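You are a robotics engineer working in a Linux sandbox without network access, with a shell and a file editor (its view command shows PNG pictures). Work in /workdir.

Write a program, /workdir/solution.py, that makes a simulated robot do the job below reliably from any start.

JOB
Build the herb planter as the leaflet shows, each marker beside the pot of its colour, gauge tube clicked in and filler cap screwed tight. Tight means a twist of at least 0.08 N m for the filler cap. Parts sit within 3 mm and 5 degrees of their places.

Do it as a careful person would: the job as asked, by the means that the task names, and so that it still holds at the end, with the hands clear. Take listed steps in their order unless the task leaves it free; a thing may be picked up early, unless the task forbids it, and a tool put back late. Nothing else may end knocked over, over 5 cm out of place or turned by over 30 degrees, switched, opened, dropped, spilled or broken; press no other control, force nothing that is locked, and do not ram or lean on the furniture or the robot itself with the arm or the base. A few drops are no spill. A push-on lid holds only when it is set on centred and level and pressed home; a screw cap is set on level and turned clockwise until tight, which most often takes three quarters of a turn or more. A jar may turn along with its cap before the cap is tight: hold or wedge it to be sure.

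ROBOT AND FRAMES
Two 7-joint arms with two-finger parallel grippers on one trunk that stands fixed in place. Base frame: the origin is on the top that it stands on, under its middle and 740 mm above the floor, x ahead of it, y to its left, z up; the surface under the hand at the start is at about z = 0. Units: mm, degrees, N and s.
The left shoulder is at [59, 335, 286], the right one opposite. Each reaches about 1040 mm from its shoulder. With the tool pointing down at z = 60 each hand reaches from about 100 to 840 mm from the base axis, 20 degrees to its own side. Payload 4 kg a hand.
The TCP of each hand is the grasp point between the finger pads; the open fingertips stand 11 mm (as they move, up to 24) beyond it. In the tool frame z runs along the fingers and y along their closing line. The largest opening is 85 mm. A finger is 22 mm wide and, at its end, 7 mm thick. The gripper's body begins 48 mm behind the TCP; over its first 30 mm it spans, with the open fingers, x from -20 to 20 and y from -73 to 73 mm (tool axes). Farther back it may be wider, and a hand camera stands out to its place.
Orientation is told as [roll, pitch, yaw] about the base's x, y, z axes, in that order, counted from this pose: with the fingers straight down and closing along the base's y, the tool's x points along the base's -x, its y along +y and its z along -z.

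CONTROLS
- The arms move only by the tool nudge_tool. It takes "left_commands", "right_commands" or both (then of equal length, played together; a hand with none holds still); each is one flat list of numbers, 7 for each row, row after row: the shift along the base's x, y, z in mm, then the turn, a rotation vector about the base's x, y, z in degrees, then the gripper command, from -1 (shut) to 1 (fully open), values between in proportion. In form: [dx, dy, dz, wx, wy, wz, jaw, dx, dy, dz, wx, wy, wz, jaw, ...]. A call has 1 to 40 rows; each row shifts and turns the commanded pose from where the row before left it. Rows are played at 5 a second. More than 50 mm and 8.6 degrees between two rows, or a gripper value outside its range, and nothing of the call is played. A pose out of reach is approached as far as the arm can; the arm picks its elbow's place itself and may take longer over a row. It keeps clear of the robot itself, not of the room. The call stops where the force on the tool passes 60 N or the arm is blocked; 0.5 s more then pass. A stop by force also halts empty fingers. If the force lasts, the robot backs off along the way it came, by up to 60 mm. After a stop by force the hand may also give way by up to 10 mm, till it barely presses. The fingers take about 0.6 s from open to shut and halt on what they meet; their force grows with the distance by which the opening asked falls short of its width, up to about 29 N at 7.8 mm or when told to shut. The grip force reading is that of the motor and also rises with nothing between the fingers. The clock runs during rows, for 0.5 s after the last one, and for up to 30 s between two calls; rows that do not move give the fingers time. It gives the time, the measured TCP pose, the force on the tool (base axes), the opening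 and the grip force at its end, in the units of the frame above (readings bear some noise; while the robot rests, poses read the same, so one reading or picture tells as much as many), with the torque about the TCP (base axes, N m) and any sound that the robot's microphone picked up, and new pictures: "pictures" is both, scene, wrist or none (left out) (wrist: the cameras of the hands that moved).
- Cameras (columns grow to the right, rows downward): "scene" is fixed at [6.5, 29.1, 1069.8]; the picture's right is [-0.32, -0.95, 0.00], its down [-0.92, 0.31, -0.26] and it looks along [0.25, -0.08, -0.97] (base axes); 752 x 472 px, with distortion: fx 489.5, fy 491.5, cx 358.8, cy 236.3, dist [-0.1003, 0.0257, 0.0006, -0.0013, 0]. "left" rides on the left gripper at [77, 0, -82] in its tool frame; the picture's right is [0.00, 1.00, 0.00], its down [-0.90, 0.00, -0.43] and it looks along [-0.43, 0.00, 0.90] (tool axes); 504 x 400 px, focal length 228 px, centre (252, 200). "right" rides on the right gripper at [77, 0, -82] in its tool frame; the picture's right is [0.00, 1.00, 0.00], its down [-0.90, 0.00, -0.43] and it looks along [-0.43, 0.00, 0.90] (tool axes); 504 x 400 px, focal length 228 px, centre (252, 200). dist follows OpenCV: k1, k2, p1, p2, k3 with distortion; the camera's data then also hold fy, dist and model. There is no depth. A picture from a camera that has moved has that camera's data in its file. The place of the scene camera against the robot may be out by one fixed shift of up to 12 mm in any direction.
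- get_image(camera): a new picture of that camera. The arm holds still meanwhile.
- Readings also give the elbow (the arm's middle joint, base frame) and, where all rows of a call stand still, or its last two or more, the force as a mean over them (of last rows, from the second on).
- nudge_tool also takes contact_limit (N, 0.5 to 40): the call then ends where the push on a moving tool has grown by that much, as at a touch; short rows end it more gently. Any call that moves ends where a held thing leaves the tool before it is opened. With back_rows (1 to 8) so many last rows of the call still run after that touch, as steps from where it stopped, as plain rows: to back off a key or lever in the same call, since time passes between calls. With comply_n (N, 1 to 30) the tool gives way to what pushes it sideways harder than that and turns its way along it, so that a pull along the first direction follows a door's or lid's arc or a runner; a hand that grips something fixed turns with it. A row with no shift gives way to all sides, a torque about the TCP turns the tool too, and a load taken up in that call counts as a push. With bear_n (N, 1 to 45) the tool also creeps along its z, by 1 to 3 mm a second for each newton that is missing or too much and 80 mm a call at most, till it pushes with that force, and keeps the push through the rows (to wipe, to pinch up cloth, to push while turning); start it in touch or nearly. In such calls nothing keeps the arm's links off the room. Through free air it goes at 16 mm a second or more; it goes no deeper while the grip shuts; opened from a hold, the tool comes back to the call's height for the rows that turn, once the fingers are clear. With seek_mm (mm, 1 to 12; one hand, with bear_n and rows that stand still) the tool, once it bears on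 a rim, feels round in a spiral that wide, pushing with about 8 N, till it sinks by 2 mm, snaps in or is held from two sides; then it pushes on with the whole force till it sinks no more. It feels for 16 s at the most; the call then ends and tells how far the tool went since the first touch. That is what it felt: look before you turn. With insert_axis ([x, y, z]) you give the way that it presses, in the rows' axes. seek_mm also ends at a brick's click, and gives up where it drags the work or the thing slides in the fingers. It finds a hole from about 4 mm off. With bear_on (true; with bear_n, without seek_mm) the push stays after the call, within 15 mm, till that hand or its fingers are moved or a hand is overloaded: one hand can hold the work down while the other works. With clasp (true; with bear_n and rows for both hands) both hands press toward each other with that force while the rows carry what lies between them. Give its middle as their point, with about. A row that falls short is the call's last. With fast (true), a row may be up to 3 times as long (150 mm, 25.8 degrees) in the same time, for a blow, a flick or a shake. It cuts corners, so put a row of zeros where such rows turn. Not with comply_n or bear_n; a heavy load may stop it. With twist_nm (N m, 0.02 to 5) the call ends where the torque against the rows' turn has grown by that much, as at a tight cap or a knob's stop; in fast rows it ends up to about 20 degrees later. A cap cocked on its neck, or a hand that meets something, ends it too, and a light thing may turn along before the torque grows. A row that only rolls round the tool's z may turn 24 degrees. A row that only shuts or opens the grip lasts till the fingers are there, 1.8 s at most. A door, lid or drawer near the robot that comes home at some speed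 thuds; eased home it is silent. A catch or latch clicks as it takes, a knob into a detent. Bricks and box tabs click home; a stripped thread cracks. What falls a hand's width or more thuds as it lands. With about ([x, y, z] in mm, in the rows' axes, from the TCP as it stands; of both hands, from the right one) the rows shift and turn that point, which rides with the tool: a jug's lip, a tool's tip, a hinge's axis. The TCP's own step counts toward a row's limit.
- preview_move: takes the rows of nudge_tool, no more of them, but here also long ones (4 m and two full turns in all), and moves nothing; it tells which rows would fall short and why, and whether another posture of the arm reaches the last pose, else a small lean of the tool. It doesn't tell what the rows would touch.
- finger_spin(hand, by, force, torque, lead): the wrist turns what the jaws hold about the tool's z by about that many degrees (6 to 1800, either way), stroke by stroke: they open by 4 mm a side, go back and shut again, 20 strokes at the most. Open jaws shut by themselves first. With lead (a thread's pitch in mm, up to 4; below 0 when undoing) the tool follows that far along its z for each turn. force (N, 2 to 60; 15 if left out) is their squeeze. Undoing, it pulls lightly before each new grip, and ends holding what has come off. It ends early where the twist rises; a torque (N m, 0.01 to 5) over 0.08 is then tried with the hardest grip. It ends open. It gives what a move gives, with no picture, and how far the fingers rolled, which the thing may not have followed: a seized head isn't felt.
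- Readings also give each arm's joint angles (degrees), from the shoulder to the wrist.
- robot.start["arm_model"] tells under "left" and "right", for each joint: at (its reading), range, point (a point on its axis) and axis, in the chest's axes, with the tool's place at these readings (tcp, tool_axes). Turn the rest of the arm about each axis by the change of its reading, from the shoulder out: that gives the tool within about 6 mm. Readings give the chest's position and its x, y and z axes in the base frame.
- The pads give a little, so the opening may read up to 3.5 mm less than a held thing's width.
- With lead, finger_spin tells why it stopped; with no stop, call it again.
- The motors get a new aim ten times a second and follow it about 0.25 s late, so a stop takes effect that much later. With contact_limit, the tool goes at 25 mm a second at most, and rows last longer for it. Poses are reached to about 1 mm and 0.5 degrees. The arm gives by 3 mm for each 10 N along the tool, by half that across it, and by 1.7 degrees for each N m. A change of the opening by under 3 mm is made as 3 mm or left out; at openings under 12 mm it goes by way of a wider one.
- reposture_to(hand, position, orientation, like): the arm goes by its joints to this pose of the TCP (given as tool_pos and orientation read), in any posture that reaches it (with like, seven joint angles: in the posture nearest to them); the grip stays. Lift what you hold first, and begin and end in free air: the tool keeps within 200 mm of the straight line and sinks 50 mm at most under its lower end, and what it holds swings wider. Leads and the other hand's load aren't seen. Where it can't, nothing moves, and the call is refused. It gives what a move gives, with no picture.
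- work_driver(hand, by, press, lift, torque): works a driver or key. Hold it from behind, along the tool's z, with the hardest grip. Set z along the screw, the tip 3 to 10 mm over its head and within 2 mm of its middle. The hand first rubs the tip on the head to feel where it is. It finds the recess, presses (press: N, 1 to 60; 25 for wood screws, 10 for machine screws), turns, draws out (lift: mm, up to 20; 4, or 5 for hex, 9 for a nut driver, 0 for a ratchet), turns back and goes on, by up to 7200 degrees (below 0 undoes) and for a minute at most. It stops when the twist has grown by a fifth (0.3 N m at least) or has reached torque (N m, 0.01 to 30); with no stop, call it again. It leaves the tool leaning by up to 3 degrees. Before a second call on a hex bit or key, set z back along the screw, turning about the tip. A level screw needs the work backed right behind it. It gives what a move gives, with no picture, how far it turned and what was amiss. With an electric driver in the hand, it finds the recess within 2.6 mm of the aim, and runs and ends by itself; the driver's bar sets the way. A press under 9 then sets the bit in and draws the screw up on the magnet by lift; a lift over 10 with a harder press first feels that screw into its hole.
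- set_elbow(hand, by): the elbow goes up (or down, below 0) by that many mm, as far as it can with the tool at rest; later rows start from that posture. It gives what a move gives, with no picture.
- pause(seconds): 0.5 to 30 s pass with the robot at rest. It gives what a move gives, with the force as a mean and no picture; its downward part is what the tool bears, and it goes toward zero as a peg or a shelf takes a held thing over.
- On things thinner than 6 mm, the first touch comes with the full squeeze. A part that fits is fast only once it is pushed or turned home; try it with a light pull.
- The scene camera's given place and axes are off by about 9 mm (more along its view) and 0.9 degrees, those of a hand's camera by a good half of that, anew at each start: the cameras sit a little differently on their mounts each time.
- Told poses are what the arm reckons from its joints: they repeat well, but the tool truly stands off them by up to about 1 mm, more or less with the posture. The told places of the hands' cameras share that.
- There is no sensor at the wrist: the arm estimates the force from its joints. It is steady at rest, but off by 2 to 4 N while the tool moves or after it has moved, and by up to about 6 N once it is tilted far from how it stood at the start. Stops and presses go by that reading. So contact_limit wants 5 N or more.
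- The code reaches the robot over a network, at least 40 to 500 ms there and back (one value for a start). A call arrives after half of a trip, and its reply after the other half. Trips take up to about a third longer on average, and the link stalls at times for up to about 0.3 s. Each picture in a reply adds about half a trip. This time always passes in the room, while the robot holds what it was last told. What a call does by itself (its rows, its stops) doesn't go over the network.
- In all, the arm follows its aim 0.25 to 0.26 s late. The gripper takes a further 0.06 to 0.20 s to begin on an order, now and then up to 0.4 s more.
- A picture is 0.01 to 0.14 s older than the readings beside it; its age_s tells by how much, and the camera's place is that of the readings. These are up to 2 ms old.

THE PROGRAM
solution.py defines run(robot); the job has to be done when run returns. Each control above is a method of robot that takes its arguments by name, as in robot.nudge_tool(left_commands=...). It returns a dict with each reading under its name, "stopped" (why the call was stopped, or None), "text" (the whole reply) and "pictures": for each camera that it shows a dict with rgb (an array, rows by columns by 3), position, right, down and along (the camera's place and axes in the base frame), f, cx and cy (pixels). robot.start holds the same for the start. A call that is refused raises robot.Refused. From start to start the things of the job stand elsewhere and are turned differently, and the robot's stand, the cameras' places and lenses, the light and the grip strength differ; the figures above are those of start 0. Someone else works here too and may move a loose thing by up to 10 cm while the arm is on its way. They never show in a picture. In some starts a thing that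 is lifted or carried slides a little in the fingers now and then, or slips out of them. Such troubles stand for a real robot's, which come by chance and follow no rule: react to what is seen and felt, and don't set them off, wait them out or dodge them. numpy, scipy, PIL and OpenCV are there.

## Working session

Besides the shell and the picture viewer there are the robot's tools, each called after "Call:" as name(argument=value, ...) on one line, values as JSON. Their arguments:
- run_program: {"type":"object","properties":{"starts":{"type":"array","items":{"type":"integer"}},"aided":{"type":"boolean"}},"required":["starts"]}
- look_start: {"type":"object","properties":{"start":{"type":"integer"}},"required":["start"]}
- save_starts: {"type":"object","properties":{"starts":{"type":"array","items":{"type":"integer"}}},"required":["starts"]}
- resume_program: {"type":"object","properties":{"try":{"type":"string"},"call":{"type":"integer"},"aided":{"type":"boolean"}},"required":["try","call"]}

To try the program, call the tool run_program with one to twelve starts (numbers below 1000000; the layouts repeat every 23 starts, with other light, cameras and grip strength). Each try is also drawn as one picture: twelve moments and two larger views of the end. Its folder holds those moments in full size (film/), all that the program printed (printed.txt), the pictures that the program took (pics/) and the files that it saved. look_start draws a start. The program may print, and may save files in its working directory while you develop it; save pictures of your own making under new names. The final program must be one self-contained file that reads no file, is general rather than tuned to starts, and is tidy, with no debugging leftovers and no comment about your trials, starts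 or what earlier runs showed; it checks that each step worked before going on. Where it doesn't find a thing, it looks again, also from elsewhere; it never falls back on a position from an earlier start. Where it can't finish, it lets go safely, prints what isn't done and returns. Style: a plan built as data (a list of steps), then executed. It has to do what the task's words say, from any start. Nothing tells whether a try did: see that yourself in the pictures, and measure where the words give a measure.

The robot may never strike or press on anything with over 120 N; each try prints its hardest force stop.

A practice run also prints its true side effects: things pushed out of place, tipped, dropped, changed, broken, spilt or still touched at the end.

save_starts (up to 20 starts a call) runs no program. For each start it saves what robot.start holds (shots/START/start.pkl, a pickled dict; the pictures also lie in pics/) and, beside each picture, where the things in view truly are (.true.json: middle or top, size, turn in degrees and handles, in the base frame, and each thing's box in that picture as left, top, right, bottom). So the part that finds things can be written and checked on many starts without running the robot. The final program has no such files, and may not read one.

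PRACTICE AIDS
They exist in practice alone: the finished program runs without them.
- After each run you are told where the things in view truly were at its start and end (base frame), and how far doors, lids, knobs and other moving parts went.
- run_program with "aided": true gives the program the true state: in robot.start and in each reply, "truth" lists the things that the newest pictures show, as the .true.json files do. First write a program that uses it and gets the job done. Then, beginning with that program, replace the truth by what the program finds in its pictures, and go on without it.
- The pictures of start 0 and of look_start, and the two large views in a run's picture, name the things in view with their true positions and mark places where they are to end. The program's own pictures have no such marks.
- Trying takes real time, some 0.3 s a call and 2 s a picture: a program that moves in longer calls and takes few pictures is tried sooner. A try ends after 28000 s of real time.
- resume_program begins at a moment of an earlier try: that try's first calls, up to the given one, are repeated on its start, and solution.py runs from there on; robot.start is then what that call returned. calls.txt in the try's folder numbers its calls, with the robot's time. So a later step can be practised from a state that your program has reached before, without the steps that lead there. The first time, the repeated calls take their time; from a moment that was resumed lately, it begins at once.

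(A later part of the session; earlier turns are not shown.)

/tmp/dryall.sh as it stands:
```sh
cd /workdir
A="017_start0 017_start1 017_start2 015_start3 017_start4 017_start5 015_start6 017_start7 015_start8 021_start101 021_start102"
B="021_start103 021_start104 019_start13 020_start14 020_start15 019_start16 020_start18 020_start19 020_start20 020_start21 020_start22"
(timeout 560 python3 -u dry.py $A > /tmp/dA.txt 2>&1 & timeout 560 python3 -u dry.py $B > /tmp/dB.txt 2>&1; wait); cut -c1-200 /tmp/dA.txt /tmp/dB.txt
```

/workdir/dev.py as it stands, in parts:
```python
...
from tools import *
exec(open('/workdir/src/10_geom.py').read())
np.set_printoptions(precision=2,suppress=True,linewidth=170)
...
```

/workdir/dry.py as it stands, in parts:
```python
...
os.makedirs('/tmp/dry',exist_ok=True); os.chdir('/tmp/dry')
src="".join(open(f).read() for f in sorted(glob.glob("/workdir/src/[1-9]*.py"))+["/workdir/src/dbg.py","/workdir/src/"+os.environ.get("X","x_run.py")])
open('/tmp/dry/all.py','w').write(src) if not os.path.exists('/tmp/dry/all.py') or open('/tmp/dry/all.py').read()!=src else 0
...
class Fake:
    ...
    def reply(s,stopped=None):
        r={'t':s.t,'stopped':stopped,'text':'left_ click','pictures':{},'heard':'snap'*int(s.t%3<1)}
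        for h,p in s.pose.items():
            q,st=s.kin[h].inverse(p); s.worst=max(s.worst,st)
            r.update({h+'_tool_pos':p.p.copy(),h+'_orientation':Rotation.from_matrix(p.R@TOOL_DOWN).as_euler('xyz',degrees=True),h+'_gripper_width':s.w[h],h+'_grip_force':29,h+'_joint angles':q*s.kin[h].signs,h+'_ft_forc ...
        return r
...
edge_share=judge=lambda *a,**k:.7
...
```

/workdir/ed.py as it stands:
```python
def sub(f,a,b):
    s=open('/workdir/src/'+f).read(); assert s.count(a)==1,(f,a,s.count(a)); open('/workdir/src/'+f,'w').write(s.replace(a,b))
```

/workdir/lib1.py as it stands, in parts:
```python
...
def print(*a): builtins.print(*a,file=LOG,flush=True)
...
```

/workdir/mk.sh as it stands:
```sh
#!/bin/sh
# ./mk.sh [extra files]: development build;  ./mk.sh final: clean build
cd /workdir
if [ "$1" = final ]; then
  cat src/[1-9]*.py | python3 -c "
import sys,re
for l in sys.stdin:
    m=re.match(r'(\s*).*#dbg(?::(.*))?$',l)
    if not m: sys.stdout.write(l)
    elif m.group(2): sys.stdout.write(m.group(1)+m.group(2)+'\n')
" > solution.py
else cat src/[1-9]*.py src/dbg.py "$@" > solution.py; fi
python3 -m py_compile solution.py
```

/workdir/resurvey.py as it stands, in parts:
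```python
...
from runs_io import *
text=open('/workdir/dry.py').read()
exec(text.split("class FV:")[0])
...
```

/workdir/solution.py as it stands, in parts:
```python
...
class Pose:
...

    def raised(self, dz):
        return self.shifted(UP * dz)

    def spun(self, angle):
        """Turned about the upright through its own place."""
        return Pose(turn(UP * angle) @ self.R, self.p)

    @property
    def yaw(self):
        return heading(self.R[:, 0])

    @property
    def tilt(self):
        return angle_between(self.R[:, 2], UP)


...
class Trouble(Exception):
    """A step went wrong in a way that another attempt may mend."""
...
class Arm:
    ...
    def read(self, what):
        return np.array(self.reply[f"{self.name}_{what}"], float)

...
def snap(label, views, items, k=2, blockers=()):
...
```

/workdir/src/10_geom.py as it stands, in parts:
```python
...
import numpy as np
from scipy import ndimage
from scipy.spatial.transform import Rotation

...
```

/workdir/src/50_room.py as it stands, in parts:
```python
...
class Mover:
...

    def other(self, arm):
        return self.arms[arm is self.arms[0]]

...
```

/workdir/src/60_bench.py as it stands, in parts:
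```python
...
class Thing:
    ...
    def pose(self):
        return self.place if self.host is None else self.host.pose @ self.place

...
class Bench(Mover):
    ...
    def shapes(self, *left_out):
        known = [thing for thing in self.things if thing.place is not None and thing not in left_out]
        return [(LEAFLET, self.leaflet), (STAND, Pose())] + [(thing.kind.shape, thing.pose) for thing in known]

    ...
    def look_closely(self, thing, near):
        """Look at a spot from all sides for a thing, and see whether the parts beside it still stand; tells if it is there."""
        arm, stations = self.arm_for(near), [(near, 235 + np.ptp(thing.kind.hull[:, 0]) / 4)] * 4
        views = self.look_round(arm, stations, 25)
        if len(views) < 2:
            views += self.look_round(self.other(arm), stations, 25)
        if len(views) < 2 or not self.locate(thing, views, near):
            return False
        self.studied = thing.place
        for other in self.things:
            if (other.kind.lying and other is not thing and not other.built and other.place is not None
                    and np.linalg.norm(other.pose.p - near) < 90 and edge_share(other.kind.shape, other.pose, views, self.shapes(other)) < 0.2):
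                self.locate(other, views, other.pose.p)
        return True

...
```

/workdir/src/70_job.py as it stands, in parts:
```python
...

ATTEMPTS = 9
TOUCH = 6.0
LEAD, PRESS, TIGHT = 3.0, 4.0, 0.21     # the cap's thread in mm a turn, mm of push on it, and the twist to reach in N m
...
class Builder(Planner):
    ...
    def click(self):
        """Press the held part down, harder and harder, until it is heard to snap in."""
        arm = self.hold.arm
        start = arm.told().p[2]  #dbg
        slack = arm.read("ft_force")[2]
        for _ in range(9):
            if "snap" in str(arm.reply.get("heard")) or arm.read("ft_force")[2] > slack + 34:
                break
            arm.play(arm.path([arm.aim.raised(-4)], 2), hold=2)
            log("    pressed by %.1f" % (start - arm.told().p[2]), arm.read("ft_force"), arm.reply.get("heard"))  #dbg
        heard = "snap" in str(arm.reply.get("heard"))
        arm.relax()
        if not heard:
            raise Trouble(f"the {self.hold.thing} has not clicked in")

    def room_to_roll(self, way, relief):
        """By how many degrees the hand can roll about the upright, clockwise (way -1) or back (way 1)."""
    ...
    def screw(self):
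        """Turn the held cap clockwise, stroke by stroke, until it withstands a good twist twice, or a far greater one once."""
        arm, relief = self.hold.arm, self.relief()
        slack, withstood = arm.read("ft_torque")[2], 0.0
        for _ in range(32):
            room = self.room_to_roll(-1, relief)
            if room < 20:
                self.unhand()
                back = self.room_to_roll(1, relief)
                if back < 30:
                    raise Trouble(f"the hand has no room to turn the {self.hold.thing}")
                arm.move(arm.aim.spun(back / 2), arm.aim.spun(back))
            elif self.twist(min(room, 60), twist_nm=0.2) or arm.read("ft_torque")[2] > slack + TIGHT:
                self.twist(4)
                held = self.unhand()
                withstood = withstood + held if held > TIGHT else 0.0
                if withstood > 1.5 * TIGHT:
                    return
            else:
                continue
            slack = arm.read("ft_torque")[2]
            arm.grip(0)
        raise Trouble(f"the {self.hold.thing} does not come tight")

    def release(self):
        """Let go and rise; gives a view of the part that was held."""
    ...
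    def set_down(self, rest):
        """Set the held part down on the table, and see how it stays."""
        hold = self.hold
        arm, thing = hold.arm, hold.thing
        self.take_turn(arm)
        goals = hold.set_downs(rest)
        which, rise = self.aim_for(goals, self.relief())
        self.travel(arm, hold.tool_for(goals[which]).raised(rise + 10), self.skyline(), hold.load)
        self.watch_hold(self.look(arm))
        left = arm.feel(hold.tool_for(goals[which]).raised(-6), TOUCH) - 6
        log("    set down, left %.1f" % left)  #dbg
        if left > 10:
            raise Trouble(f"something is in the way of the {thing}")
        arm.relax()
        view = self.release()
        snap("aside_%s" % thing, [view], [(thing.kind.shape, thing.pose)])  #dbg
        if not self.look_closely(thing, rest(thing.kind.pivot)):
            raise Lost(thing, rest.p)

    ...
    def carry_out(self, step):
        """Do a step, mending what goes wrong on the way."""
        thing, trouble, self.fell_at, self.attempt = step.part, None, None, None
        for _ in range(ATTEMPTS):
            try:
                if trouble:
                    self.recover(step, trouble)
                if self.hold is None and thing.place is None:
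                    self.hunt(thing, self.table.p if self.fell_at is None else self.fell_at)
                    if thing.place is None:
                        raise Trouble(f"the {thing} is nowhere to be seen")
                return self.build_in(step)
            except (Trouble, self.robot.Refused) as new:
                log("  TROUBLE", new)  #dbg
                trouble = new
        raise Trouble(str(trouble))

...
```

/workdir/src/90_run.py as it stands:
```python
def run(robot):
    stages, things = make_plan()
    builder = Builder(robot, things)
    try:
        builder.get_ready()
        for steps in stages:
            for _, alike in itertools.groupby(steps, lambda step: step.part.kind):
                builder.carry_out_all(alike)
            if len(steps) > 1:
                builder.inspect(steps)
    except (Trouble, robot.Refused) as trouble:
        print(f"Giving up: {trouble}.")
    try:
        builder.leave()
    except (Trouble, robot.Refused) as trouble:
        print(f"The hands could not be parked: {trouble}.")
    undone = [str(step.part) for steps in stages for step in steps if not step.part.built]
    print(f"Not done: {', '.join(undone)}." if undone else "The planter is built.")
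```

```bash
cd /workdir; python3 - <<'E'
from ed import sub
sub('70_job.py','''ATTEMPTS = 9
''','''ATTEMPTS, PATIENCE = 9, 700.0           # how often and for how many seconds a step is tried
''')
sub('70_job.py','''        thing, trouble, self.fell_at, self.attempt = step.part, None, None, None
''','''        thing, trouble, self.fell_at, self.attempt = step.part, None, None, None
        deadline = self.clock + PATIENCE
''')
sub('70_job.py','''                trouble = new
''','''                print(f"Trouble with the {thing}: {new}.")
                trouble = new
            if self.clock > deadline:
                break
''')
sub('50_room.py','''    def other(self, arm):
''','''    @property
    def clock(self):
        return max(arm.reply["t"] for arm in self.arms)

    def other(self, arm):
''')
sub('70_job.py','''                if withstood > 1.5 * TIGHT:
                    return
''','''                if withstood > 1.5 * TIGHT:
                    print(f"The {self.hold.thing} is tight: it withstands {held:.2f} N m.")
                    return
''')
sub('70_job.py','''            raise Trouble(f"the {self.hold.thing} has not clicked in")
''','''            raise Trouble(f"the {self.hold.thing} has not clicked in")
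        print(f"The {self.hold.thing} has clicked in.")
''')
E
sed -i 's/^A=.*/A="026_start60 026_start61 026_start62 025_start63 017_start4"/; s/^B=.*/B="026_start64 026_start65 026_start66 020_start21 020_start22"/' /tmp/dryall.sh; sh /tmp/dryall.sh | grep -v "no room to turn" | cut -c1-170; ./mk.sh final; cp solution.py /tmp/final1.py; wc -l solution.py; grep -nE "dbg|log\(|snap\(|mark\(|inject|truth|open\(|pickle" solution.py; python3 -m pyflakes solution.py 2>&1 | head; awk 'length>140' solution.py | head; grep -n "#" solution.py | grep -v -- "-----" | cut -c1-170
```

```text
The filler cap is tight: it withstands 0.50 N m.
The gauge tube has clicked in.
The planter is built.
026_start60 21s sim 968 strain 0.7 END 393 967.5067644047631 undone [] 1.0 0.0 1.1 1.1 1.1 1.6 1.7 inf 2.9 0.3 3.1 0.1 2.3 0.5 0.5 3.1 0.5 1.9 1.5 1.9 1.2
The filler cap is tight: it withstands 0.50 N m.
The gauge tube has clicked in.
The planter is built.
026_start61 19s sim 975 strain 0.8 END 397 975.1910719952157 undone [] 1.2 0.1 2.4 0.9 0.3 1.1 1.8 inf 2.6 0.5 3.7 0.9 2.2 0.8 2.0 0.5 0.0 0.9 1.5 1.6 1.6
The filler cap is tight: it withstands 0.50 N m.
The gauge tube has clicked in.
The planter is built.
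026_start62 18s sim 974 strain 1.2 END 397 974.0244134428261 undone [] 1.0 0.8 2.2 1.1 0.6 4.0 1.7 inf 2.9 0.1 3.1 0.3 2.0 0.2 2.3 0.1 0.7 1.6 3.1 1.9 1.3
The filler cap is tight: it withstands 0.50 N m.
The gauge tube has clicked in.
The planter is built.
025_start63 18s sim 943 strain 1.0 END 396 942.5755823906004 undone [] 0.5 0.0 0.1 0.0 0.1 0.5 1.7 inf 2.3 0.8 3.1 0.0 2.4 0.8 0.1 3.1 0.7 1.9 1.5 2.3 5.2
The filler cap is tight: it withstands 0.50 N m.
The gauge tube has clicked in.
The planter is built.
017_start4 40s sim 1136 strain 0.9 END 417 1135.6792249475373 undone [] 0.5 1.1 0.5 1.7 0.7 2.8 1.7 inf 2.9 0.1 3.1 0.1 2.0 0.5 0.1 0.8 0.8 4.8 2.7 inf inf 1.8 1.5
The filler cap is tight: it withstands 0.50 N m.
The gauge tube has clicked in.
The planter is built.
026_start64 18s sim 954 strain 1.1 END 394 953.6097986829176 undone [] 1.1 0.7 0.7 1.2 0.7 3.6 1.7 inf 2.9 0.3 3.1 2.2 1.9 0.4 0.0 0.7 0.5 2.1 1.5 1.9 1.3
The filler cap is tight: it withstands 0.50 N m.
The gauge tube has clicked in.
The planter is built.
026_start65 18s sim 995 strain 0.8 END 400 994.696935182796 undone [] 1.5 0.7 0.6 1.1 0.6 2.8 1.7 inf 2.6 0.2 3.1 0.1 1.9 0.4 0.1 0.5 1.1 1.6 3.3 1.5 2.3
The filler cap is tight: it withstands 0.50 N m.
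The gauge tube has clicked in.
The planter is built.
026_start66 19s sim 918 strain 0.8 END 387 917.7359892942533 undone [] 0.4 0.5 0.4 0.6 0.6 1.7 1.3 inf 2.3 0.2 3.9 0.5 3.7 0.7 1.8 0.8 0.4 1.5 2.4 1.5 7.6
The filler cap is tight: it withstands 0.50 N m.
The gauge tube has clicked in.
The planter is built.
020_start21 19s sim 942 strain 1.0 END 394 942.3066680789543 undone [] 1.1 0.5 0.0 1.6 0.7 1.6 2.1 inf 2.8 0.4 3.5 0.7 1.9 0.1 0.5 0.1 0.9 3.2 8.0 1.6 1.5
The filler cap is tight: it withstands 0.50 N m.
The gauge tube has clicked in.
The planter is built.
020_start22 19s sim 962 strain 0.9 END 405 961.6018442087857 undone [] 1.1 0.7 0.8 1.6 0.8 2.3 1.7 inf 2.9 0.1 2.9 0.3 3.0 0.7 1.2 0.5 4.2 1.6 3.0 2.0 3.0
2091 solution.py
588:        red, green, blue = cv2.split(np.log(cv2.GaussianBlur(rgb, (0, 0), 0.8) + 6))
python3.13: No module named pyflakes
                    and np.linalg.norm(other.pose.p - near) < 90 and edge_share(other.kind.shape, other.pose, views, self.shapes(other)) < 0.2):
26:RATING = operator.itemgetter(0)         # of a tuple that begins with a score or a cost
264:    at: float                                   # how far down a standing part the fingertips go; the place along a lying one
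265:    leans: tuple = (0, 12, -12, 25, -25)        # of the tool over a standing part, about the line that the fingers close along
266:    offsets: tuple = (0,)                       # sideways
267:    across: int = None                          # the part's axis that the fingers close along, where it is not round
268:    depth: float = 8.0                          # how far the fingertips go past the axis of a lying part
277:    core: float                 # height of the point by which it is looked for
278:    spots: np.ndarray           # points that show its colour
279:    sure: float                 # score from which it counts as seen
280:    plain: float                # share of its edges that a close look at it shows at least
281:    step: float                 # mm between the places tried in a search
282:    period: float = 0           # turn about z after which it looks the same; 0 if round
284:    lying: tuple = ()           # tilt and roll of each way that it may lie on a flat top
286:    askew: float = 0            # degrees by which it may stand askew
287:    slender: bool = False       # whether it may also come to rest propped at any angle
406:        self.refuge = None      # the last pose at which the hand was known to be clear of everything
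449:        if abs(q[6]) > 150 and not swivel and q[1] > 20:        # the elbow swings aside to spare the last joint
561:# hue in the plane of warmth and greenness, its leeway, and the saturation from which it begins and is full
589:        self.chroma = np.dstack([red - blue, green - (red + blue) / 2])     # warmth and greenness
663:            if colour in POT_HOLES:     # lettering and glare leave gaps in a marker's plate
942:DETOURS = ((), (0.5,), (0, 1))      # at which shares of a swing the arm passes its stretched posture
1121:    place: Pose = None          # in the base frame, or in its host's; None while it is held or not yet seen
1140:        self.ghosts = []        # kinds and places where a close look found nothing
1141:        self.failures = []      # arms and tool poses with which something went wrong
1142:        self.fell_at = None     # where the hand was when it lost the part now in work
1143:        self.studied = None     # the pose that the last close look gave
1144:        self.attempt = None     # the arm and the tool pose now being tried
1367:CLEARANCES = ((12, 0), (8, 0.2), (6, 0.5), (4, 1.2), (2, 3), (0, 6))    # room beside the fingers in mm, and its cost
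1368:WIDE, NARROW = 20.0, 9.0                                        # by how much the fingers open round a part
1370:ROLLS = (12, -12, 24, -24, 36, -36)                             # of the hand about a lying part that it cannot take level
1377:    inside: Pose                # the thing's pose in the tool's frame
1380:    seen: Pose = None           # that pose as the hand's camera makes it out
1381:    level: bool = True          # whether the thing stood upright when it was taken
1398:        erect = -heading((-z, -x))      # the tool's lean at which the thing stands upright
1546:        further = 2 if kind is TUBE else 7      # the least that the rest of the way costs from a lying pose
1565:        best = cost + 6 * (thing.pose.tilt > 30 and thing.kind is not TUBE), hold, None     # a fallen part is rather stood up first
1612:ATTEMPTS, PATIENCE = 9, 700.0           # how often and for how many seconds a step is tried
1614:LEAD, PRESS, TIGHT = 3.0, 4.0, 0.21     # the cap's thread in mm a turn, mm of push on it, and the twist to reach in N m
1682:        hold.inside = hold.inside.shifted(((view.tool.inv() @ thing.pose).p - hold.inside.p) * (1, 0, 1))   # the pads centre it
2048:    seat: Pose                  # where the part ends, in the host's frame
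2049:    slack: float = 3.0          # how far above its seat the part may come to rest when it is lowered
```

```bash
cd /workdir; python3 - <<'E'
from ed import sub
sub('90_run.py','''    except (Trouble, robot.Refused) as trouble:
        print(f"Giving up''','''    except Exception as trouble:        # whatever has gone wrong, the hands still let go and withdraw
        print(f"Giving up''')
sub('60_bench.py','''            if (other.kind.lying and other is not thing and not other.built and other.place is not None
                    and np.linalg.norm(other.pose.p - near) < 90 and edge_share(other.kind.shape, other.pose, views, self.shapes(other)) < 0.2):
''','''            if (other.kind.lying and other is not thing and not other.built and other.place is not None
                    and np.linalg.norm(other.pose.p - near) < 90
                    and edge_share(other.kind.shape, other.pose, views, self.shapes(other)) < 0.2):
''')
E
./mk.sh final; cat > /tmp/lint.py <<'E'
import ast,builtins,symtable,re
src=open('/workdir/solution.py').read(); top=symtable.symtable(src,'s','exec')
glob={s.get_name() for s in top.get_symbols() if s.is_assigned() or s.is_imported() or s.is_namespace()}
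def walk(t):
    for s in t.get_symbols():
        if s.is_global() and s.is_referenced() and s.get_name() not in glob and not hasattr(builtins,s.get_name()): print('undefined',t.get_name(),s.get_name())
    for c in t.get_children(): walk(c)
walk(top)
tree=ast.parse(src)
for f in ast.walk(tree):
    if isinstance(f,ast.FunctionDef):
        st={n.id for n in ast.walk(f) if isinstance(n,ast.Name) and isinstance(n.ctx,ast.Store)}|{a.arg for a in f.args.args}|{h.name for h in ast.walk(f) if isinstance(h,ast.ExceptHandler) and h.name}
        ld={n.id for n in ast.walk(f) if isinstance(n,ast.Name) and isinstance(n.ctx,ast.Load)}
        if st-ld-{'_','self'}: print('unused local',f.name,st-ld-{'_','self'})
names=glob|{f.name for f in ast.walk(tree) if isinstance(f,ast.FunctionDef)}|{n.attr for n in ast.walk(tree) if isinstance(n,ast.Attribute) and isinstance(n.ctx,ast.Store)}
print('used once',[n for n in names if len(re.findall(r'\b%s\b'%n,src))<2])
E
python3 /tmp/lint.py
python3 - <<'E'
t=open('/workdir/dry.py').read()
t=t.replace('''sorted(glob.glob("/workdir/src/[1-9]*.py"))+''','''["/workdir/solution.py"]+''')
open('/tmp/dryfinal.py','w').write(t)
E
timeout 200 python3 /tmp/dryfinal.py 026_start52 025_start51 | cut -c1-150; sed -n '/^def run/,$p' solution.py
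```

```text
unused local set_down {'view'}
used once ['__str__', '__call__', 'ndimage', '__matmul__']
Trouble with the filler cap: the hand has no room to turn the filler cap.
The filler cap is tight: it withstands 0.50 N m.
The gauge tube has clicked in.
The planter is built.
026_start52 19s sim 962 strain 0.7 END 389 962.240672711075 undone [] 
Trouble with the filler cap: the hand has no room to turn the filler cap.
The filler cap is tight: it withstands 0.50 N m.
The gauge tube has clicked in.
The planter is built.
025_start51 19s sim 959 strain 0.9 END 395 959.3805053446818 undone [] 
def run(robot):
    stages, things = make_plan()
    builder = Builder(robot, things)
    try:
        builder.get_ready()
        for steps in stages:
            for _, alike in itertools.groupby(steps, lambda step: step.part.kind):
                builder.carry_out_all(alike)
            if len(steps) > 1:
                builder.inspect(steps)
    except Exception as trouble:        # whatever has gone wrong, the hands still let go and withdraw
        print(f"Giving up: {trouble}.")
    try:
        builder.leave()
    except (Trouble, robot.Refused) as trouble:
        print(f"The hands could not be parked: {trouble}.")
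    undone = [str(step.part) for steps in stages for step in steps if not step.part.built]
    print(f"Not done: {', '.join(undone)}." if undone else "The planter is built.")
```

```bash
cd /workdir; python3 - <<'E'
from ed import sub
sub('10_geom.py','from scipy import ndimage\n','')
sub('70_job.py','''        view = self.release()
        snap("aside_%s" % thing''','''        view = self.release()  #dbg:self.release()
        snap("aside_%s" % thing''')
E
./mk.sh final; python3 /tmp/lint.py; timeout 100 python3 /tmp/dryfinal.py 026_start66 | cut -c1-150; cp solution.py /tmp/final1.py; md5sum solution.py; grep -n -A3 "arm.relax()" solution.py | tail -8; rm -rf old/src_final1; cp -r src old/src_final1
```

```text
used once ['__call__', '__matmul__', '__str__']
Trouble with the filler cap: the hand has no room to turn the filler cap.
The filler cap is tight: it withstands 0.50 N m.
The gauge tube has clicked in.
The planter is built.
026_start66 19s sim 918 strain 0.8 END 387 917.7359892942533 undone [] 
9c450bf08c0cd01c25d4efb01da41520  solution.py
1796-        arm.grip(self.hold.width + 12)
1797-        return held - arm.read("ft_torque")[2]
1798-
--
1846:        arm.relax()
1847-        self.release()
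1848-        if not self.look_closely(thing, rest(thing.kind.pivot)):
1849-            raise Lost(thing, rest.p)
```

Call:
run_program(starts=[205,206,207,208,209,210,211])

```text
start 205: the program ran to its end; ended at 1212 s after 442 calls; force stops 0; side effects: none; picture: runs/027_start205/film.png
truly, at the start (base frame, mm): planter tank middle [290.0, -201.0, 30.0], turned -91.0 degrees; planter deck middle [192.0, -540.0, 16.0], turned 158.0 degrees; wick middle [417.0, -49.0, 23.0], turned -2.0 degrees; green herb pot middle [305.0, -31.0, 36.0], turned -90.0 degrees; clear dome middle [334.0, 184.0, 29.0], turned -138.0 degrees; green marker middle [395.0, 138.0, 28.0], turned -84.0 degrees; wick middle [380.0, -369.0, 23.0], turned 170.0 degrees; purple herb pot middle [239.0, 112.0, 36.0], turned -93.0 degrees; clear dome middle [273.0, 289.0, 29.0], turned 50.0 degrees; purple marker middle [611.0, 92.0, 28.0], turned 23.0 degrees; wick middle [415.0, -165.0, 23.0], turned 65.0 degrees; yellow herb pot middle [205.0, 11.0, 36.0], turned 125.0 degrees; clear dome middle [453.0, 329.0, 29.0], turned -165.0 degrees; yellow marker middle [486.0, -92.0, 28.0], turned -61.0 degrees; wick middle [366.0, -495.0, 23.0], turned -83.0 degrees; orange herb pot middle [407.0, 39.0, 36.0], turned -90.0 degrees
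truly, at the end (base frame, mm): planter tank middle [290.0, -201.0, 30.0], turned -91.0 degrees; planter deck middle [291.0, -201.0, 69.0], turned -91.0 degrees; green herb pot middle [333.0, -131.0, 73.0], turned -106.0 degrees; clear dome middle [331.0, -211.0, 105.0], turned -125.0 degrees; green marker middle [365.0, -169.0, 78.0], turned -91.0 degrees; purple herb pot middle [331.0, -211.0, 73.0], turned 70.0 degrees; clear dome middle [251.0, -209.0, 105.0], turned 79.0 degrees; purple marker middle [363.0, -248.0, 78.0], turned -92.0 degrees; yellow herb pot middle [253.0, -129.0, 73.0], turned -161.0 degrees; clear dome middle [333.0, -131.0, 105.0], turned -167.0 degrees; yellow marker middle [219.0, -165.0, 78.0], turned -92.0 degrees; orange herb pot middle [251.0, -209.0, 73.0], turned -46.0 degrees; clear dome middle [253.0, -128.0, 105.0], turned -112.0 degrees; orange marker middle [217.0, -245.0, 78.0], turned 89.0 degrees; level float middle [333.0, -280.0, 45.0], turned -84.0 degrees; gauge tube middle [334.0, -280.0, 91.0], turned 95.0 degrees
The filler cap is tight: it withstands 0.41 N m.
The gauge tube has clicked in.
The planter is built.

start 206: the program ran to its end; ended at 1109 s after 481 calls; force stops 0; side effects: none; picture: runs/027_start206/film.png
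truly, at the start (base frame, mm): planter tank middle [254.0, -215.0, 30.0], turned -88.0 degrees; planter deck middle [120.0, -513.0, 16.0], turned 165.0 degrees; wick middle [486.0, -206.0, 23.0], turned -16.0 degrees; green herb pot middle [373.0, -13.0, 36.0], turned -91.0 degrees; clear dome middle [224.0, 324.0, 29.0], turned 71.0 degrees; green marker middle [533.0, 85.0, 28.0], turned 63.0 degrees; wick middle [576.0, -591.0, 23.0], turned -63.0 degrees; purple herb pot middle [110.0, 127.0, 36.0], turned -17.0 degrees; clear dome middle [61.0, 223.0, 29.0], turned 44.0 degrees; purple marker middle [540.0, 257.0, 28.0], turned 5.0 degrees; wick middle [424.0, -319.0, 23.0], turned -75.0 degrees; yellow herb pot middle [269.0, 7.0, 36.0], turned 1.0 degrees; clear dome middle [132.0, 18.0, 29.0], turned 112.0 degrees; yellow marker middle [400.0, 49.0, 28.0], turned 49.0 degrees; wick middle [535.0, -605.0, 23.0], turned -159.0 degrees; orange herb pot middle [257.0, 137.0, 36.0], turned 37.0 degrees
truly, at the end (base frame, mm): planter tank middle [252.0, -214.0, 30.0], turned -89.0 degrees; planter deck middle [251.0, -213.0, 69.0], turned -89.0 degrees; green herb pot middle [289.0, -141.0, 73.0], turned -104.0 degrees; clear dome middle [290.0, -141.0, 105.0], turned 117.0 degrees; green marker middle [324.0, -177.0, 78.0], turned -89.0 degrees; purple herb pot middle [291.0, -221.0, 73.0], turned 177.0 degrees; clear dome middle [291.0, -220.0, 105.0], turned 57.0 degrees; purple marker middle [325.0, -257.0, 78.0], turned -89.0 degrees; yellow herb pot middle [210.0, -143.0, 73.0], turned 2.0 degrees; clear dome middle [210.0, -142.0, 105.0], turned 114.0 degrees; yellow marker middle [177.0, -180.0, 78.0], turned 91.0 degrees; orange herb pot middle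 [211.0, -223.0, 73.0], turned 8.0 degrees; clear dome middle [211.0, -223.0, 105.0], turned 7.0 degrees; orange marker middle [179.0, -260.0, 78.0], turned 91.0 degrees; level float middle [298.0, -290.0, 45.0], turned -65.0 degrees; gauge tube middle [298.0, -290.0, 91.0], turned 137.0 degrees
The filler cap is tight: it withstands 0.52 N m.
Trouble with the gauge tube: the right arm was stopped: stopped (right hand): the held thing left the tool; the commanded pose is now the measured one.
The gauge tube has clicked in.
The planter is built.

start 207: the program ran to its end; ended at 1103 s after 449 calls; force stops 0; side effects: none; picture: runs/027_start207/film.png
truly, at the start (base frame, mm): planter tank middle [305.0, -188.0, 30.0], turned -90.0 degrees; planter deck middle [197.0, -535.0, 16.0], turned 8.0 degrees; wick middle [453.0, -386.0, 23.0], turned -138.0 degrees; green herb pot middle [358.0, -13.0, 36.0], turned -30.0 degrees; clear dome middle [221.0, 182.0, 29.0], turned 4.0 degrees; green marker middle [445.0, 70.0, 28.0], turned -3.0 degrees; wick middle [122.0, -226.0, 23.0], turned -168.0 degrees; purple herb pot middle [136.0, 125.0, 36.0], turned -27.0 degrees; clear dome middle [380.0, 299.0, 29.0], turned 30.0 degrees; purple marker middle [467.0, 209.0, 33.0], turned -90.0 degrees; wick middle [364.0, -363.0, 23.0], turned -104.0 degrees; yellow herb pot middle [112.0, -72.0, 36.0], turned -11.0 degrees; clear dome middle [554.0, 161.0, 29.0], turned 1.0 degrees; yellow marker middle [449.0, -41.0, 28.0], turned -2.0 degrees; wick middle [563.0, -534.0, 23.0], turned 101.0 degrees; orange herb pot middle [358.0, 115.0, 36.0], turned -37.0 degrees
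truly, at the end (base frame, mm): planter tank middle [306.0, -189.0, 30.0], turned -90.0 degrees; planter deck middle [306.0, -189.0, 69.0], turned -90.0 degrees; green herb pot middle [346.0, -120.0, 73.0], turned -75.0 degrees; clear dome middle [346.0, -120.0, 105.0], turned -56.0 degrees; green marker middle [380.0, -156.0, 78.0], turned -90.0 degrees; purple herb pot middle [347.0, -200.0, 73.0], turned 168.0 degrees; clear dome middle [347.0, -200.0, 105.0], turned -61.0 degrees; purple marker middle [379.0, -236.0, 78.0], turned -90.0 degrees; yellow herb pot middle [267.0, -120.0, 73.0], turned 18.0 degrees; clear dome middle [268.0, -200.0, 105.0], turned 0.0 degrees; yellow marker middle [234.0, -156.0, 78.0], turned -90.0 degrees; orange herb pot middle [267.0, -200.0, 73.0], turned -7.0 degrees; clear dome middle [267.0, -121.0, 105.0], turned 37.0 degrees; orange marker middle [234.0, -236.0, 78.0], turned 89.0 degrees; level float middle [351.0, -268.0, 45.0], turned -6.0 degrees; gauge tube middle [351.0, -267.0, 91.0], turned -69.0 degrees
The filler cap is tight: it withstands 0.42 N m.
The gauge tube has clicked in.
The planter is built.

start 208: the program ran to its end; ended at 1234 s after 491 calls; force stops 0; side effects: none; picture: runs/027_start208/film.png
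truly, at the start (base frame, mm): planter tank middle [264.0, -223.0, 30.0], turned -30.0 degrees; planter deck middle [189.0, -540.0, 16.0], turned 54.0 degrees; wick middle [592.0, -495.0, 23.0], turned 147.0 degrees; green herb pot middle [372.0, -9.0, 36.0], turned -87.0 degrees; clear dome middle [173.0, -43.0, 29.0], turned 91.0 degrees; green marker middle [504.0, 132.0, 32.0], turned 33.0 degrees; wick middle [412.0, -496.0, 23.0], turned 142.0 degrees; purple herb pot middle [159.0, 100.0, 36.0], turned -102.0 degrees; clear dome middle [225.0, 302.0, 29.0], turned 156.0 degrees; purple marker middle [675.0, 138.0, 28.0], turned 121.0 degrees; wick middle [421.0, -562.0, 23.0], turned 32.0 degrees; yellow herb pot middle [274.0, 27.0, 36.0], turned -137.0 degrees; clear dome middle [362.0, 265.0, 29.0], turned -159.0 degrees; yellow marker middle [480.0, 13.0, 28.0], turned -138.0 degrees; wick middle [583.0, -457.0, 23.0], turned -173.0 degrees; orange herb pot middle [383.0, 123.0, 36.0], turned -62.0 degrees
truly, at the end (base frame, mm): planter tank middle [263.0, -224.0, 30.0], turned -30.0 degrees; planter deck middle [264.0, -224.0, 69.0], turned -30.0 degrees; green herb pot middle [223.0, -155.0, 73.0], turned -88.0 degrees; clear dome middle [182.0, -225.0, 105.0], turned -119.0 degrees; green marker middle [271.0, -145.0, 78.0], turned -30.0 degrees; purple herb pot middle [292.0, -196.0, 73.0], turned -176.0 degrees; clear dome middle [292.0, -196.0, 105.0], turned 66.0 degrees; purple marker middle [340.0, -185.0, 78.0], turned -30.0 degrees; yellow herb pot middle [182.0, -225.0, 73.0], turned 44.0 degrees; clear dome middle [223.0, -156.0, 105.0], turned -159.0 degrees; yellow marker middle [198.0, -271.0, 78.0], turned 150.0 degrees; orange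 herb pot middle [252.0, -265.0, 73.0], turned 133.0 degrees; clear dome middle [252.0, -265.0, 105.0], turned 87.0 degrees; orange marker middle [267.0, -311.0, 78.0], turned 150.0 degrees; level float middle [353.0, -224.0, 45.0], turned -75.0 degrees; gauge tube middle [354.0, -225.0, 91.0], turned -98.0 degrees
Trouble with the wick: the wick was not found.
The filler cap is tight: it withstands 0.40 N m.
The gauge tube has clicked in.
The planter is built.

start 209: the program ran to its end; ended at 1309 s after 575 calls; force stops 0; side effects: none; picture: runs/027_start209/film.png
truly, at the start (base frame, mm): planter tank middle [225.0, -218.0, 30.0], turned 97.0 degrees; planter deck middle [183.0, -527.0, 16.0], turned 96.0 degrees; wick middle [373.0, -431.0, 23.0], turned 52.0 degrees; green herb pot middle [353.0, -31.0, 36.0], turned -114.0 degrees; clear dome middle [103.0, 98.0, 29.0], turned -88.0 degrees; green marker middle [453.0, 125.0, 28.0], turned 31.0 degrees; wick middle [491.0, -243.0, 23.0], turned -113.0 degrees; purple herb pot middle [244.0, 106.0, 36.0], turned 78.0 degrees; clear dome middle [260.0, 295.0, 29.0], turned 170.0 degrees; purple marker middle [613.0, 126.0, 28.0], turned 17.0 degrees; wick middle [331.0, -498.0, 23.0], turned 98.0 degrees; yellow herb pot middle [180.0, -5.0, 36.0], turned 70.0 degrees; clear dome middle [454.0, -54.0, 29.0], turned 95.0 degrees; yellow marker middle [513.0, -42.0, 28.0], turned -82.0 degrees; wick middle [356.0, -151.0, 23.0], turned 6.0 degrees; orange herb pot middle [350.0, 63.0, 36.0], turned -123.0 degrees
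truly, at the end (base frame, mm): planter tank middle [226.0, -219.0, 30.0], turned 96.0 degrees; planter deck middle [227.0, -218.0, 69.0], turned 96.0 degrees; green herb pot middle [195.0, -292.0, 73.0], turned -107.0 degrees; clear dome middle [195.0, -292.0, 105.0], turned -66.0 degrees; green marker middle [158.0, -260.0, 78.0], turned 96.0 degrees; purple herb pot middle [187.0, -212.0, 73.0], turned 55.0 degrees; clear dome middle [187.0, -212.0, 105.0], turned -124.0 degrees; purple marker middle [150.0, -180.0, 78.0], turned -83.0 degrees; yellow herb pot middle [275.0, -283.0, 73.0], turned 31.0 degrees; clear dome middle [266.0, -203.0, 105.0], turned 58.0 degrees; yellow marker middle [303.0, -244.0, 78.0], turned -84.0 degrees; orange herb pot middle [266.0, -203.0, 73.0], turned -120.0 degrees; clear dome middle [276.0, -282.0, 105.0], turned -146.0 degrees; orange marker middle [294.0, -164.0, 78.0], turned 97.0 degrees; gauge tube middle [174.0, -146.0, 91.0], turned 14.0 degrees; filler cap middle [258.0, -136.0, 73.0], turned -92.0 degrees
The filler cap is tight: it withstands 0.45 N m.
The gauge tube has clicked in.
Trouble with the green marker: the green marker cannot be set down as it is held.
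Trouble with the green marker: the green marker cannot be set down as it is held.
Trouble with the green marker: the green marker cannot be set down as it is held.
The planter is built.

start 210: the program ran to its end; ended at 1204 s after 471 calls; force stops 0; side effects: none; picture: runs/027_start210/film.png
truly, at the start (base frame, mm): planter tank middle [291.0, -150.0, 30.0], turned -92.0 degrees; planter deck middle [275.0, -406.0, 16.0], turned 165.0 degrees; wick middle [542.0, -410.0, 23.0], turned -160.0 degrees; green herb pot middle [368.0, 28.0, 36.0], turned -161.0 degrees; green marker middle [423.0, 168.0, 33.0], turned -89.0 degrees; wick middle [580.0, -423.0, 23.0], turned 84.0 degrees; purple herb pot middle [133.0, 104.0, 36.0], turned -146.0 degrees; clear dome middle [211.0, 379.0, 29.0], turned 122.0 degrees; purple marker middle [369.0, 242.0, 28.0], turned 64.0 degrees; wick middle [447.0, -607.0, 23.0], turned -98.0 degrees; yellow herb pot middle [132.0, 2.0, 36.0], turned 12.0 degrees; clear dome middle [277.0, 227.0, 29.0], turned 163.0 degrees; yellow marker middle [483.0, 48.0, 28.0], turned 61.0 degrees; wick middle [487.0, -279.0, 23.0], turned 7.0 degrees; orange herb pot middle [235.0, 48.0, 36.0], turned 34.0 degrees; clear dome middle [601.0, 273.0, 29.0], turned 41.0 degrees
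truly, at the end (base frame, mm): planter tank middle [291.0, -152.0, 30.0], turned -92.0 degrees; planter deck middle [290.0, -152.0, 69.0], turned -92.0 degrees; green herb pot middle [332.0, -84.0, 73.0], turned -179.0 degrees; clear dome middle [329.0, -164.0, 105.0], turned 34.0 degrees; green marker middle [364.0, -122.0, 78.0], turned -92.0 degrees; purple herb pot middle [330.0, -165.0, 73.0], turned 33.0 degrees; clear dome middle [253.0, -82.0, 105.0], turned 150.0 degrees; purple marker middle [361.0, -201.0, 78.0], turned 88.0 degrees; yellow herb pot middle [252.0, -82.0, 73.0], turned 24.0 degrees; clear dome middle [332.0, -84.0, 105.0], turned 101.0 degrees; yellow marker middle [219.0, -116.0, 78.0], turned 88.0 degrees; orange herb pot middle [249.0, -162.0, 73.0], turned 46.0 degrees; clear dome middle [250.0, -162.0, 105.0], turned 39.0 degrees; orange marker middle [216.0, -196.0, 78.0], turned -92.0 degrees; level float middle [332.0, -231.0, 45.0], turned -78.0 degrees; gauge tube middle [332.0, -232.0, 91.0], turned 94.0 degrees
The filler cap is tight: it withstands 0.60 N m.
The gauge tube has clicked in.
The planter is built.

start 211: the program ran to its end; ended at 1376 s after 527 calls; force stops 0; side effects: none; picture: runs/027_start211/film.png
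truly, at the start (base frame, mm): planter tank middle [286.0, -201.0, 30.0], turned -97.0 degrees; planter deck middle [250.0, -532.0, 16.0], turned -118.0 degrees; wick middle [456.0, -60.0, 23.0], turned 132.0 degrees; green herb pot middle [397.0, -12.0, 36.0], turned -90.0 degrees; clear dome middle [132.0, 145.0, 29.0], turned -130.0 degrees; green marker middle [560.0, 88.0, 28.0], turned -126.0 degrees; wick middle [439.0, -107.0, 23.0], turned 106.0 degrees; purple herb pot middle [153.0, 55.0, 36.0], turned -152.0 degrees; clear dome middle [201.0, 247.0, 29.0], turned 56.0 degrees; purple marker middle [538.0, 156.0, 28.0], turned -133.0 degrees; wick middle [437.0, -341.0, 23.0], turned -38.0 degrees; yellow herb pot middle [288.0, -11.0, 36.0], turned -78.0 degrees; clear dome middle [308.0, 213.0, 29.0], turned -39.0 degrees; yellow marker middle [517.0, 14.0, 10.0], turned -78.0 degrees; wick middle [546.0, -469.0, 23.0], turned -132.0 degrees; orange herb pot middle [297.0, 78.0, 36.0], turned -77.0 degrees
truly, at the end (base frame, mm): planter tank middle [286.0, -201.0, 30.0], turned -97.0 degrees; planter deck middle [285.0, -201.0, 69.0], turned -97.0 degrees; green herb pot middle [334.0, -136.0, 73.0], turned -83.0 degrees; clear dome middle [244.0, -205.0, 105.0], turned -122.0 degrees; green marker middle [362.0, -177.0, 78.0], turned -98.0 degrees; purple herb pot middle [324.0, -215.0, 73.0], turned -39.0 degrees; clear dome middle [324.0, -215.0, 105.0], turned -54.0 degrees; purple marker middle [352.0, -256.0, 78.0], turned -97.0 degrees; yellow herb pot middle [254.0, -126.0, 73.0], turned -24.0 degrees; clear dome middle [333.0, -135.0, 105.0], turned -105.0 degrees; yellow marker middle [217.0, -159.0, 78.0], turned 83.0 degrees;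 orange herb pot middle [244.0, -205.0, 73.0], turned -24.0 degrees; clear dome middle [254.0, -126.0, 105.0], turned 49.0 degrees; orange marker middle [207.0, -238.0, 78.0], turned -97.0 degrees; level float middle [320.0, -284.0, 45.0], turned -75.0 degrees; gauge tube middle [320.0, -285.0, 91.0], turned 120.0 degrees
The filler cap is tight: it withstands 0.49 N m.
The gauge tube has clicked in.
Trouble with the dome: the right arm was stopped: stopped in row 5 (right hand): the held thing left the tool; the commanded pose is now the measured one.
The planter is built.
```

```bash
cd /workdir && md5sum solution.py && ls runs | tail -12 && ls runs/027_start205
```

```text
9c450bf08c0cd01c25d4efb01da41520  solution.py
026_start61
026_start62
026_start64
026_start65
026_start66
027_start205
027_start206
027_start207
027_start208
027_start209
027_start210
027_start211
calls.txt
film
film.png
pics
printed.txt
solution.py
```

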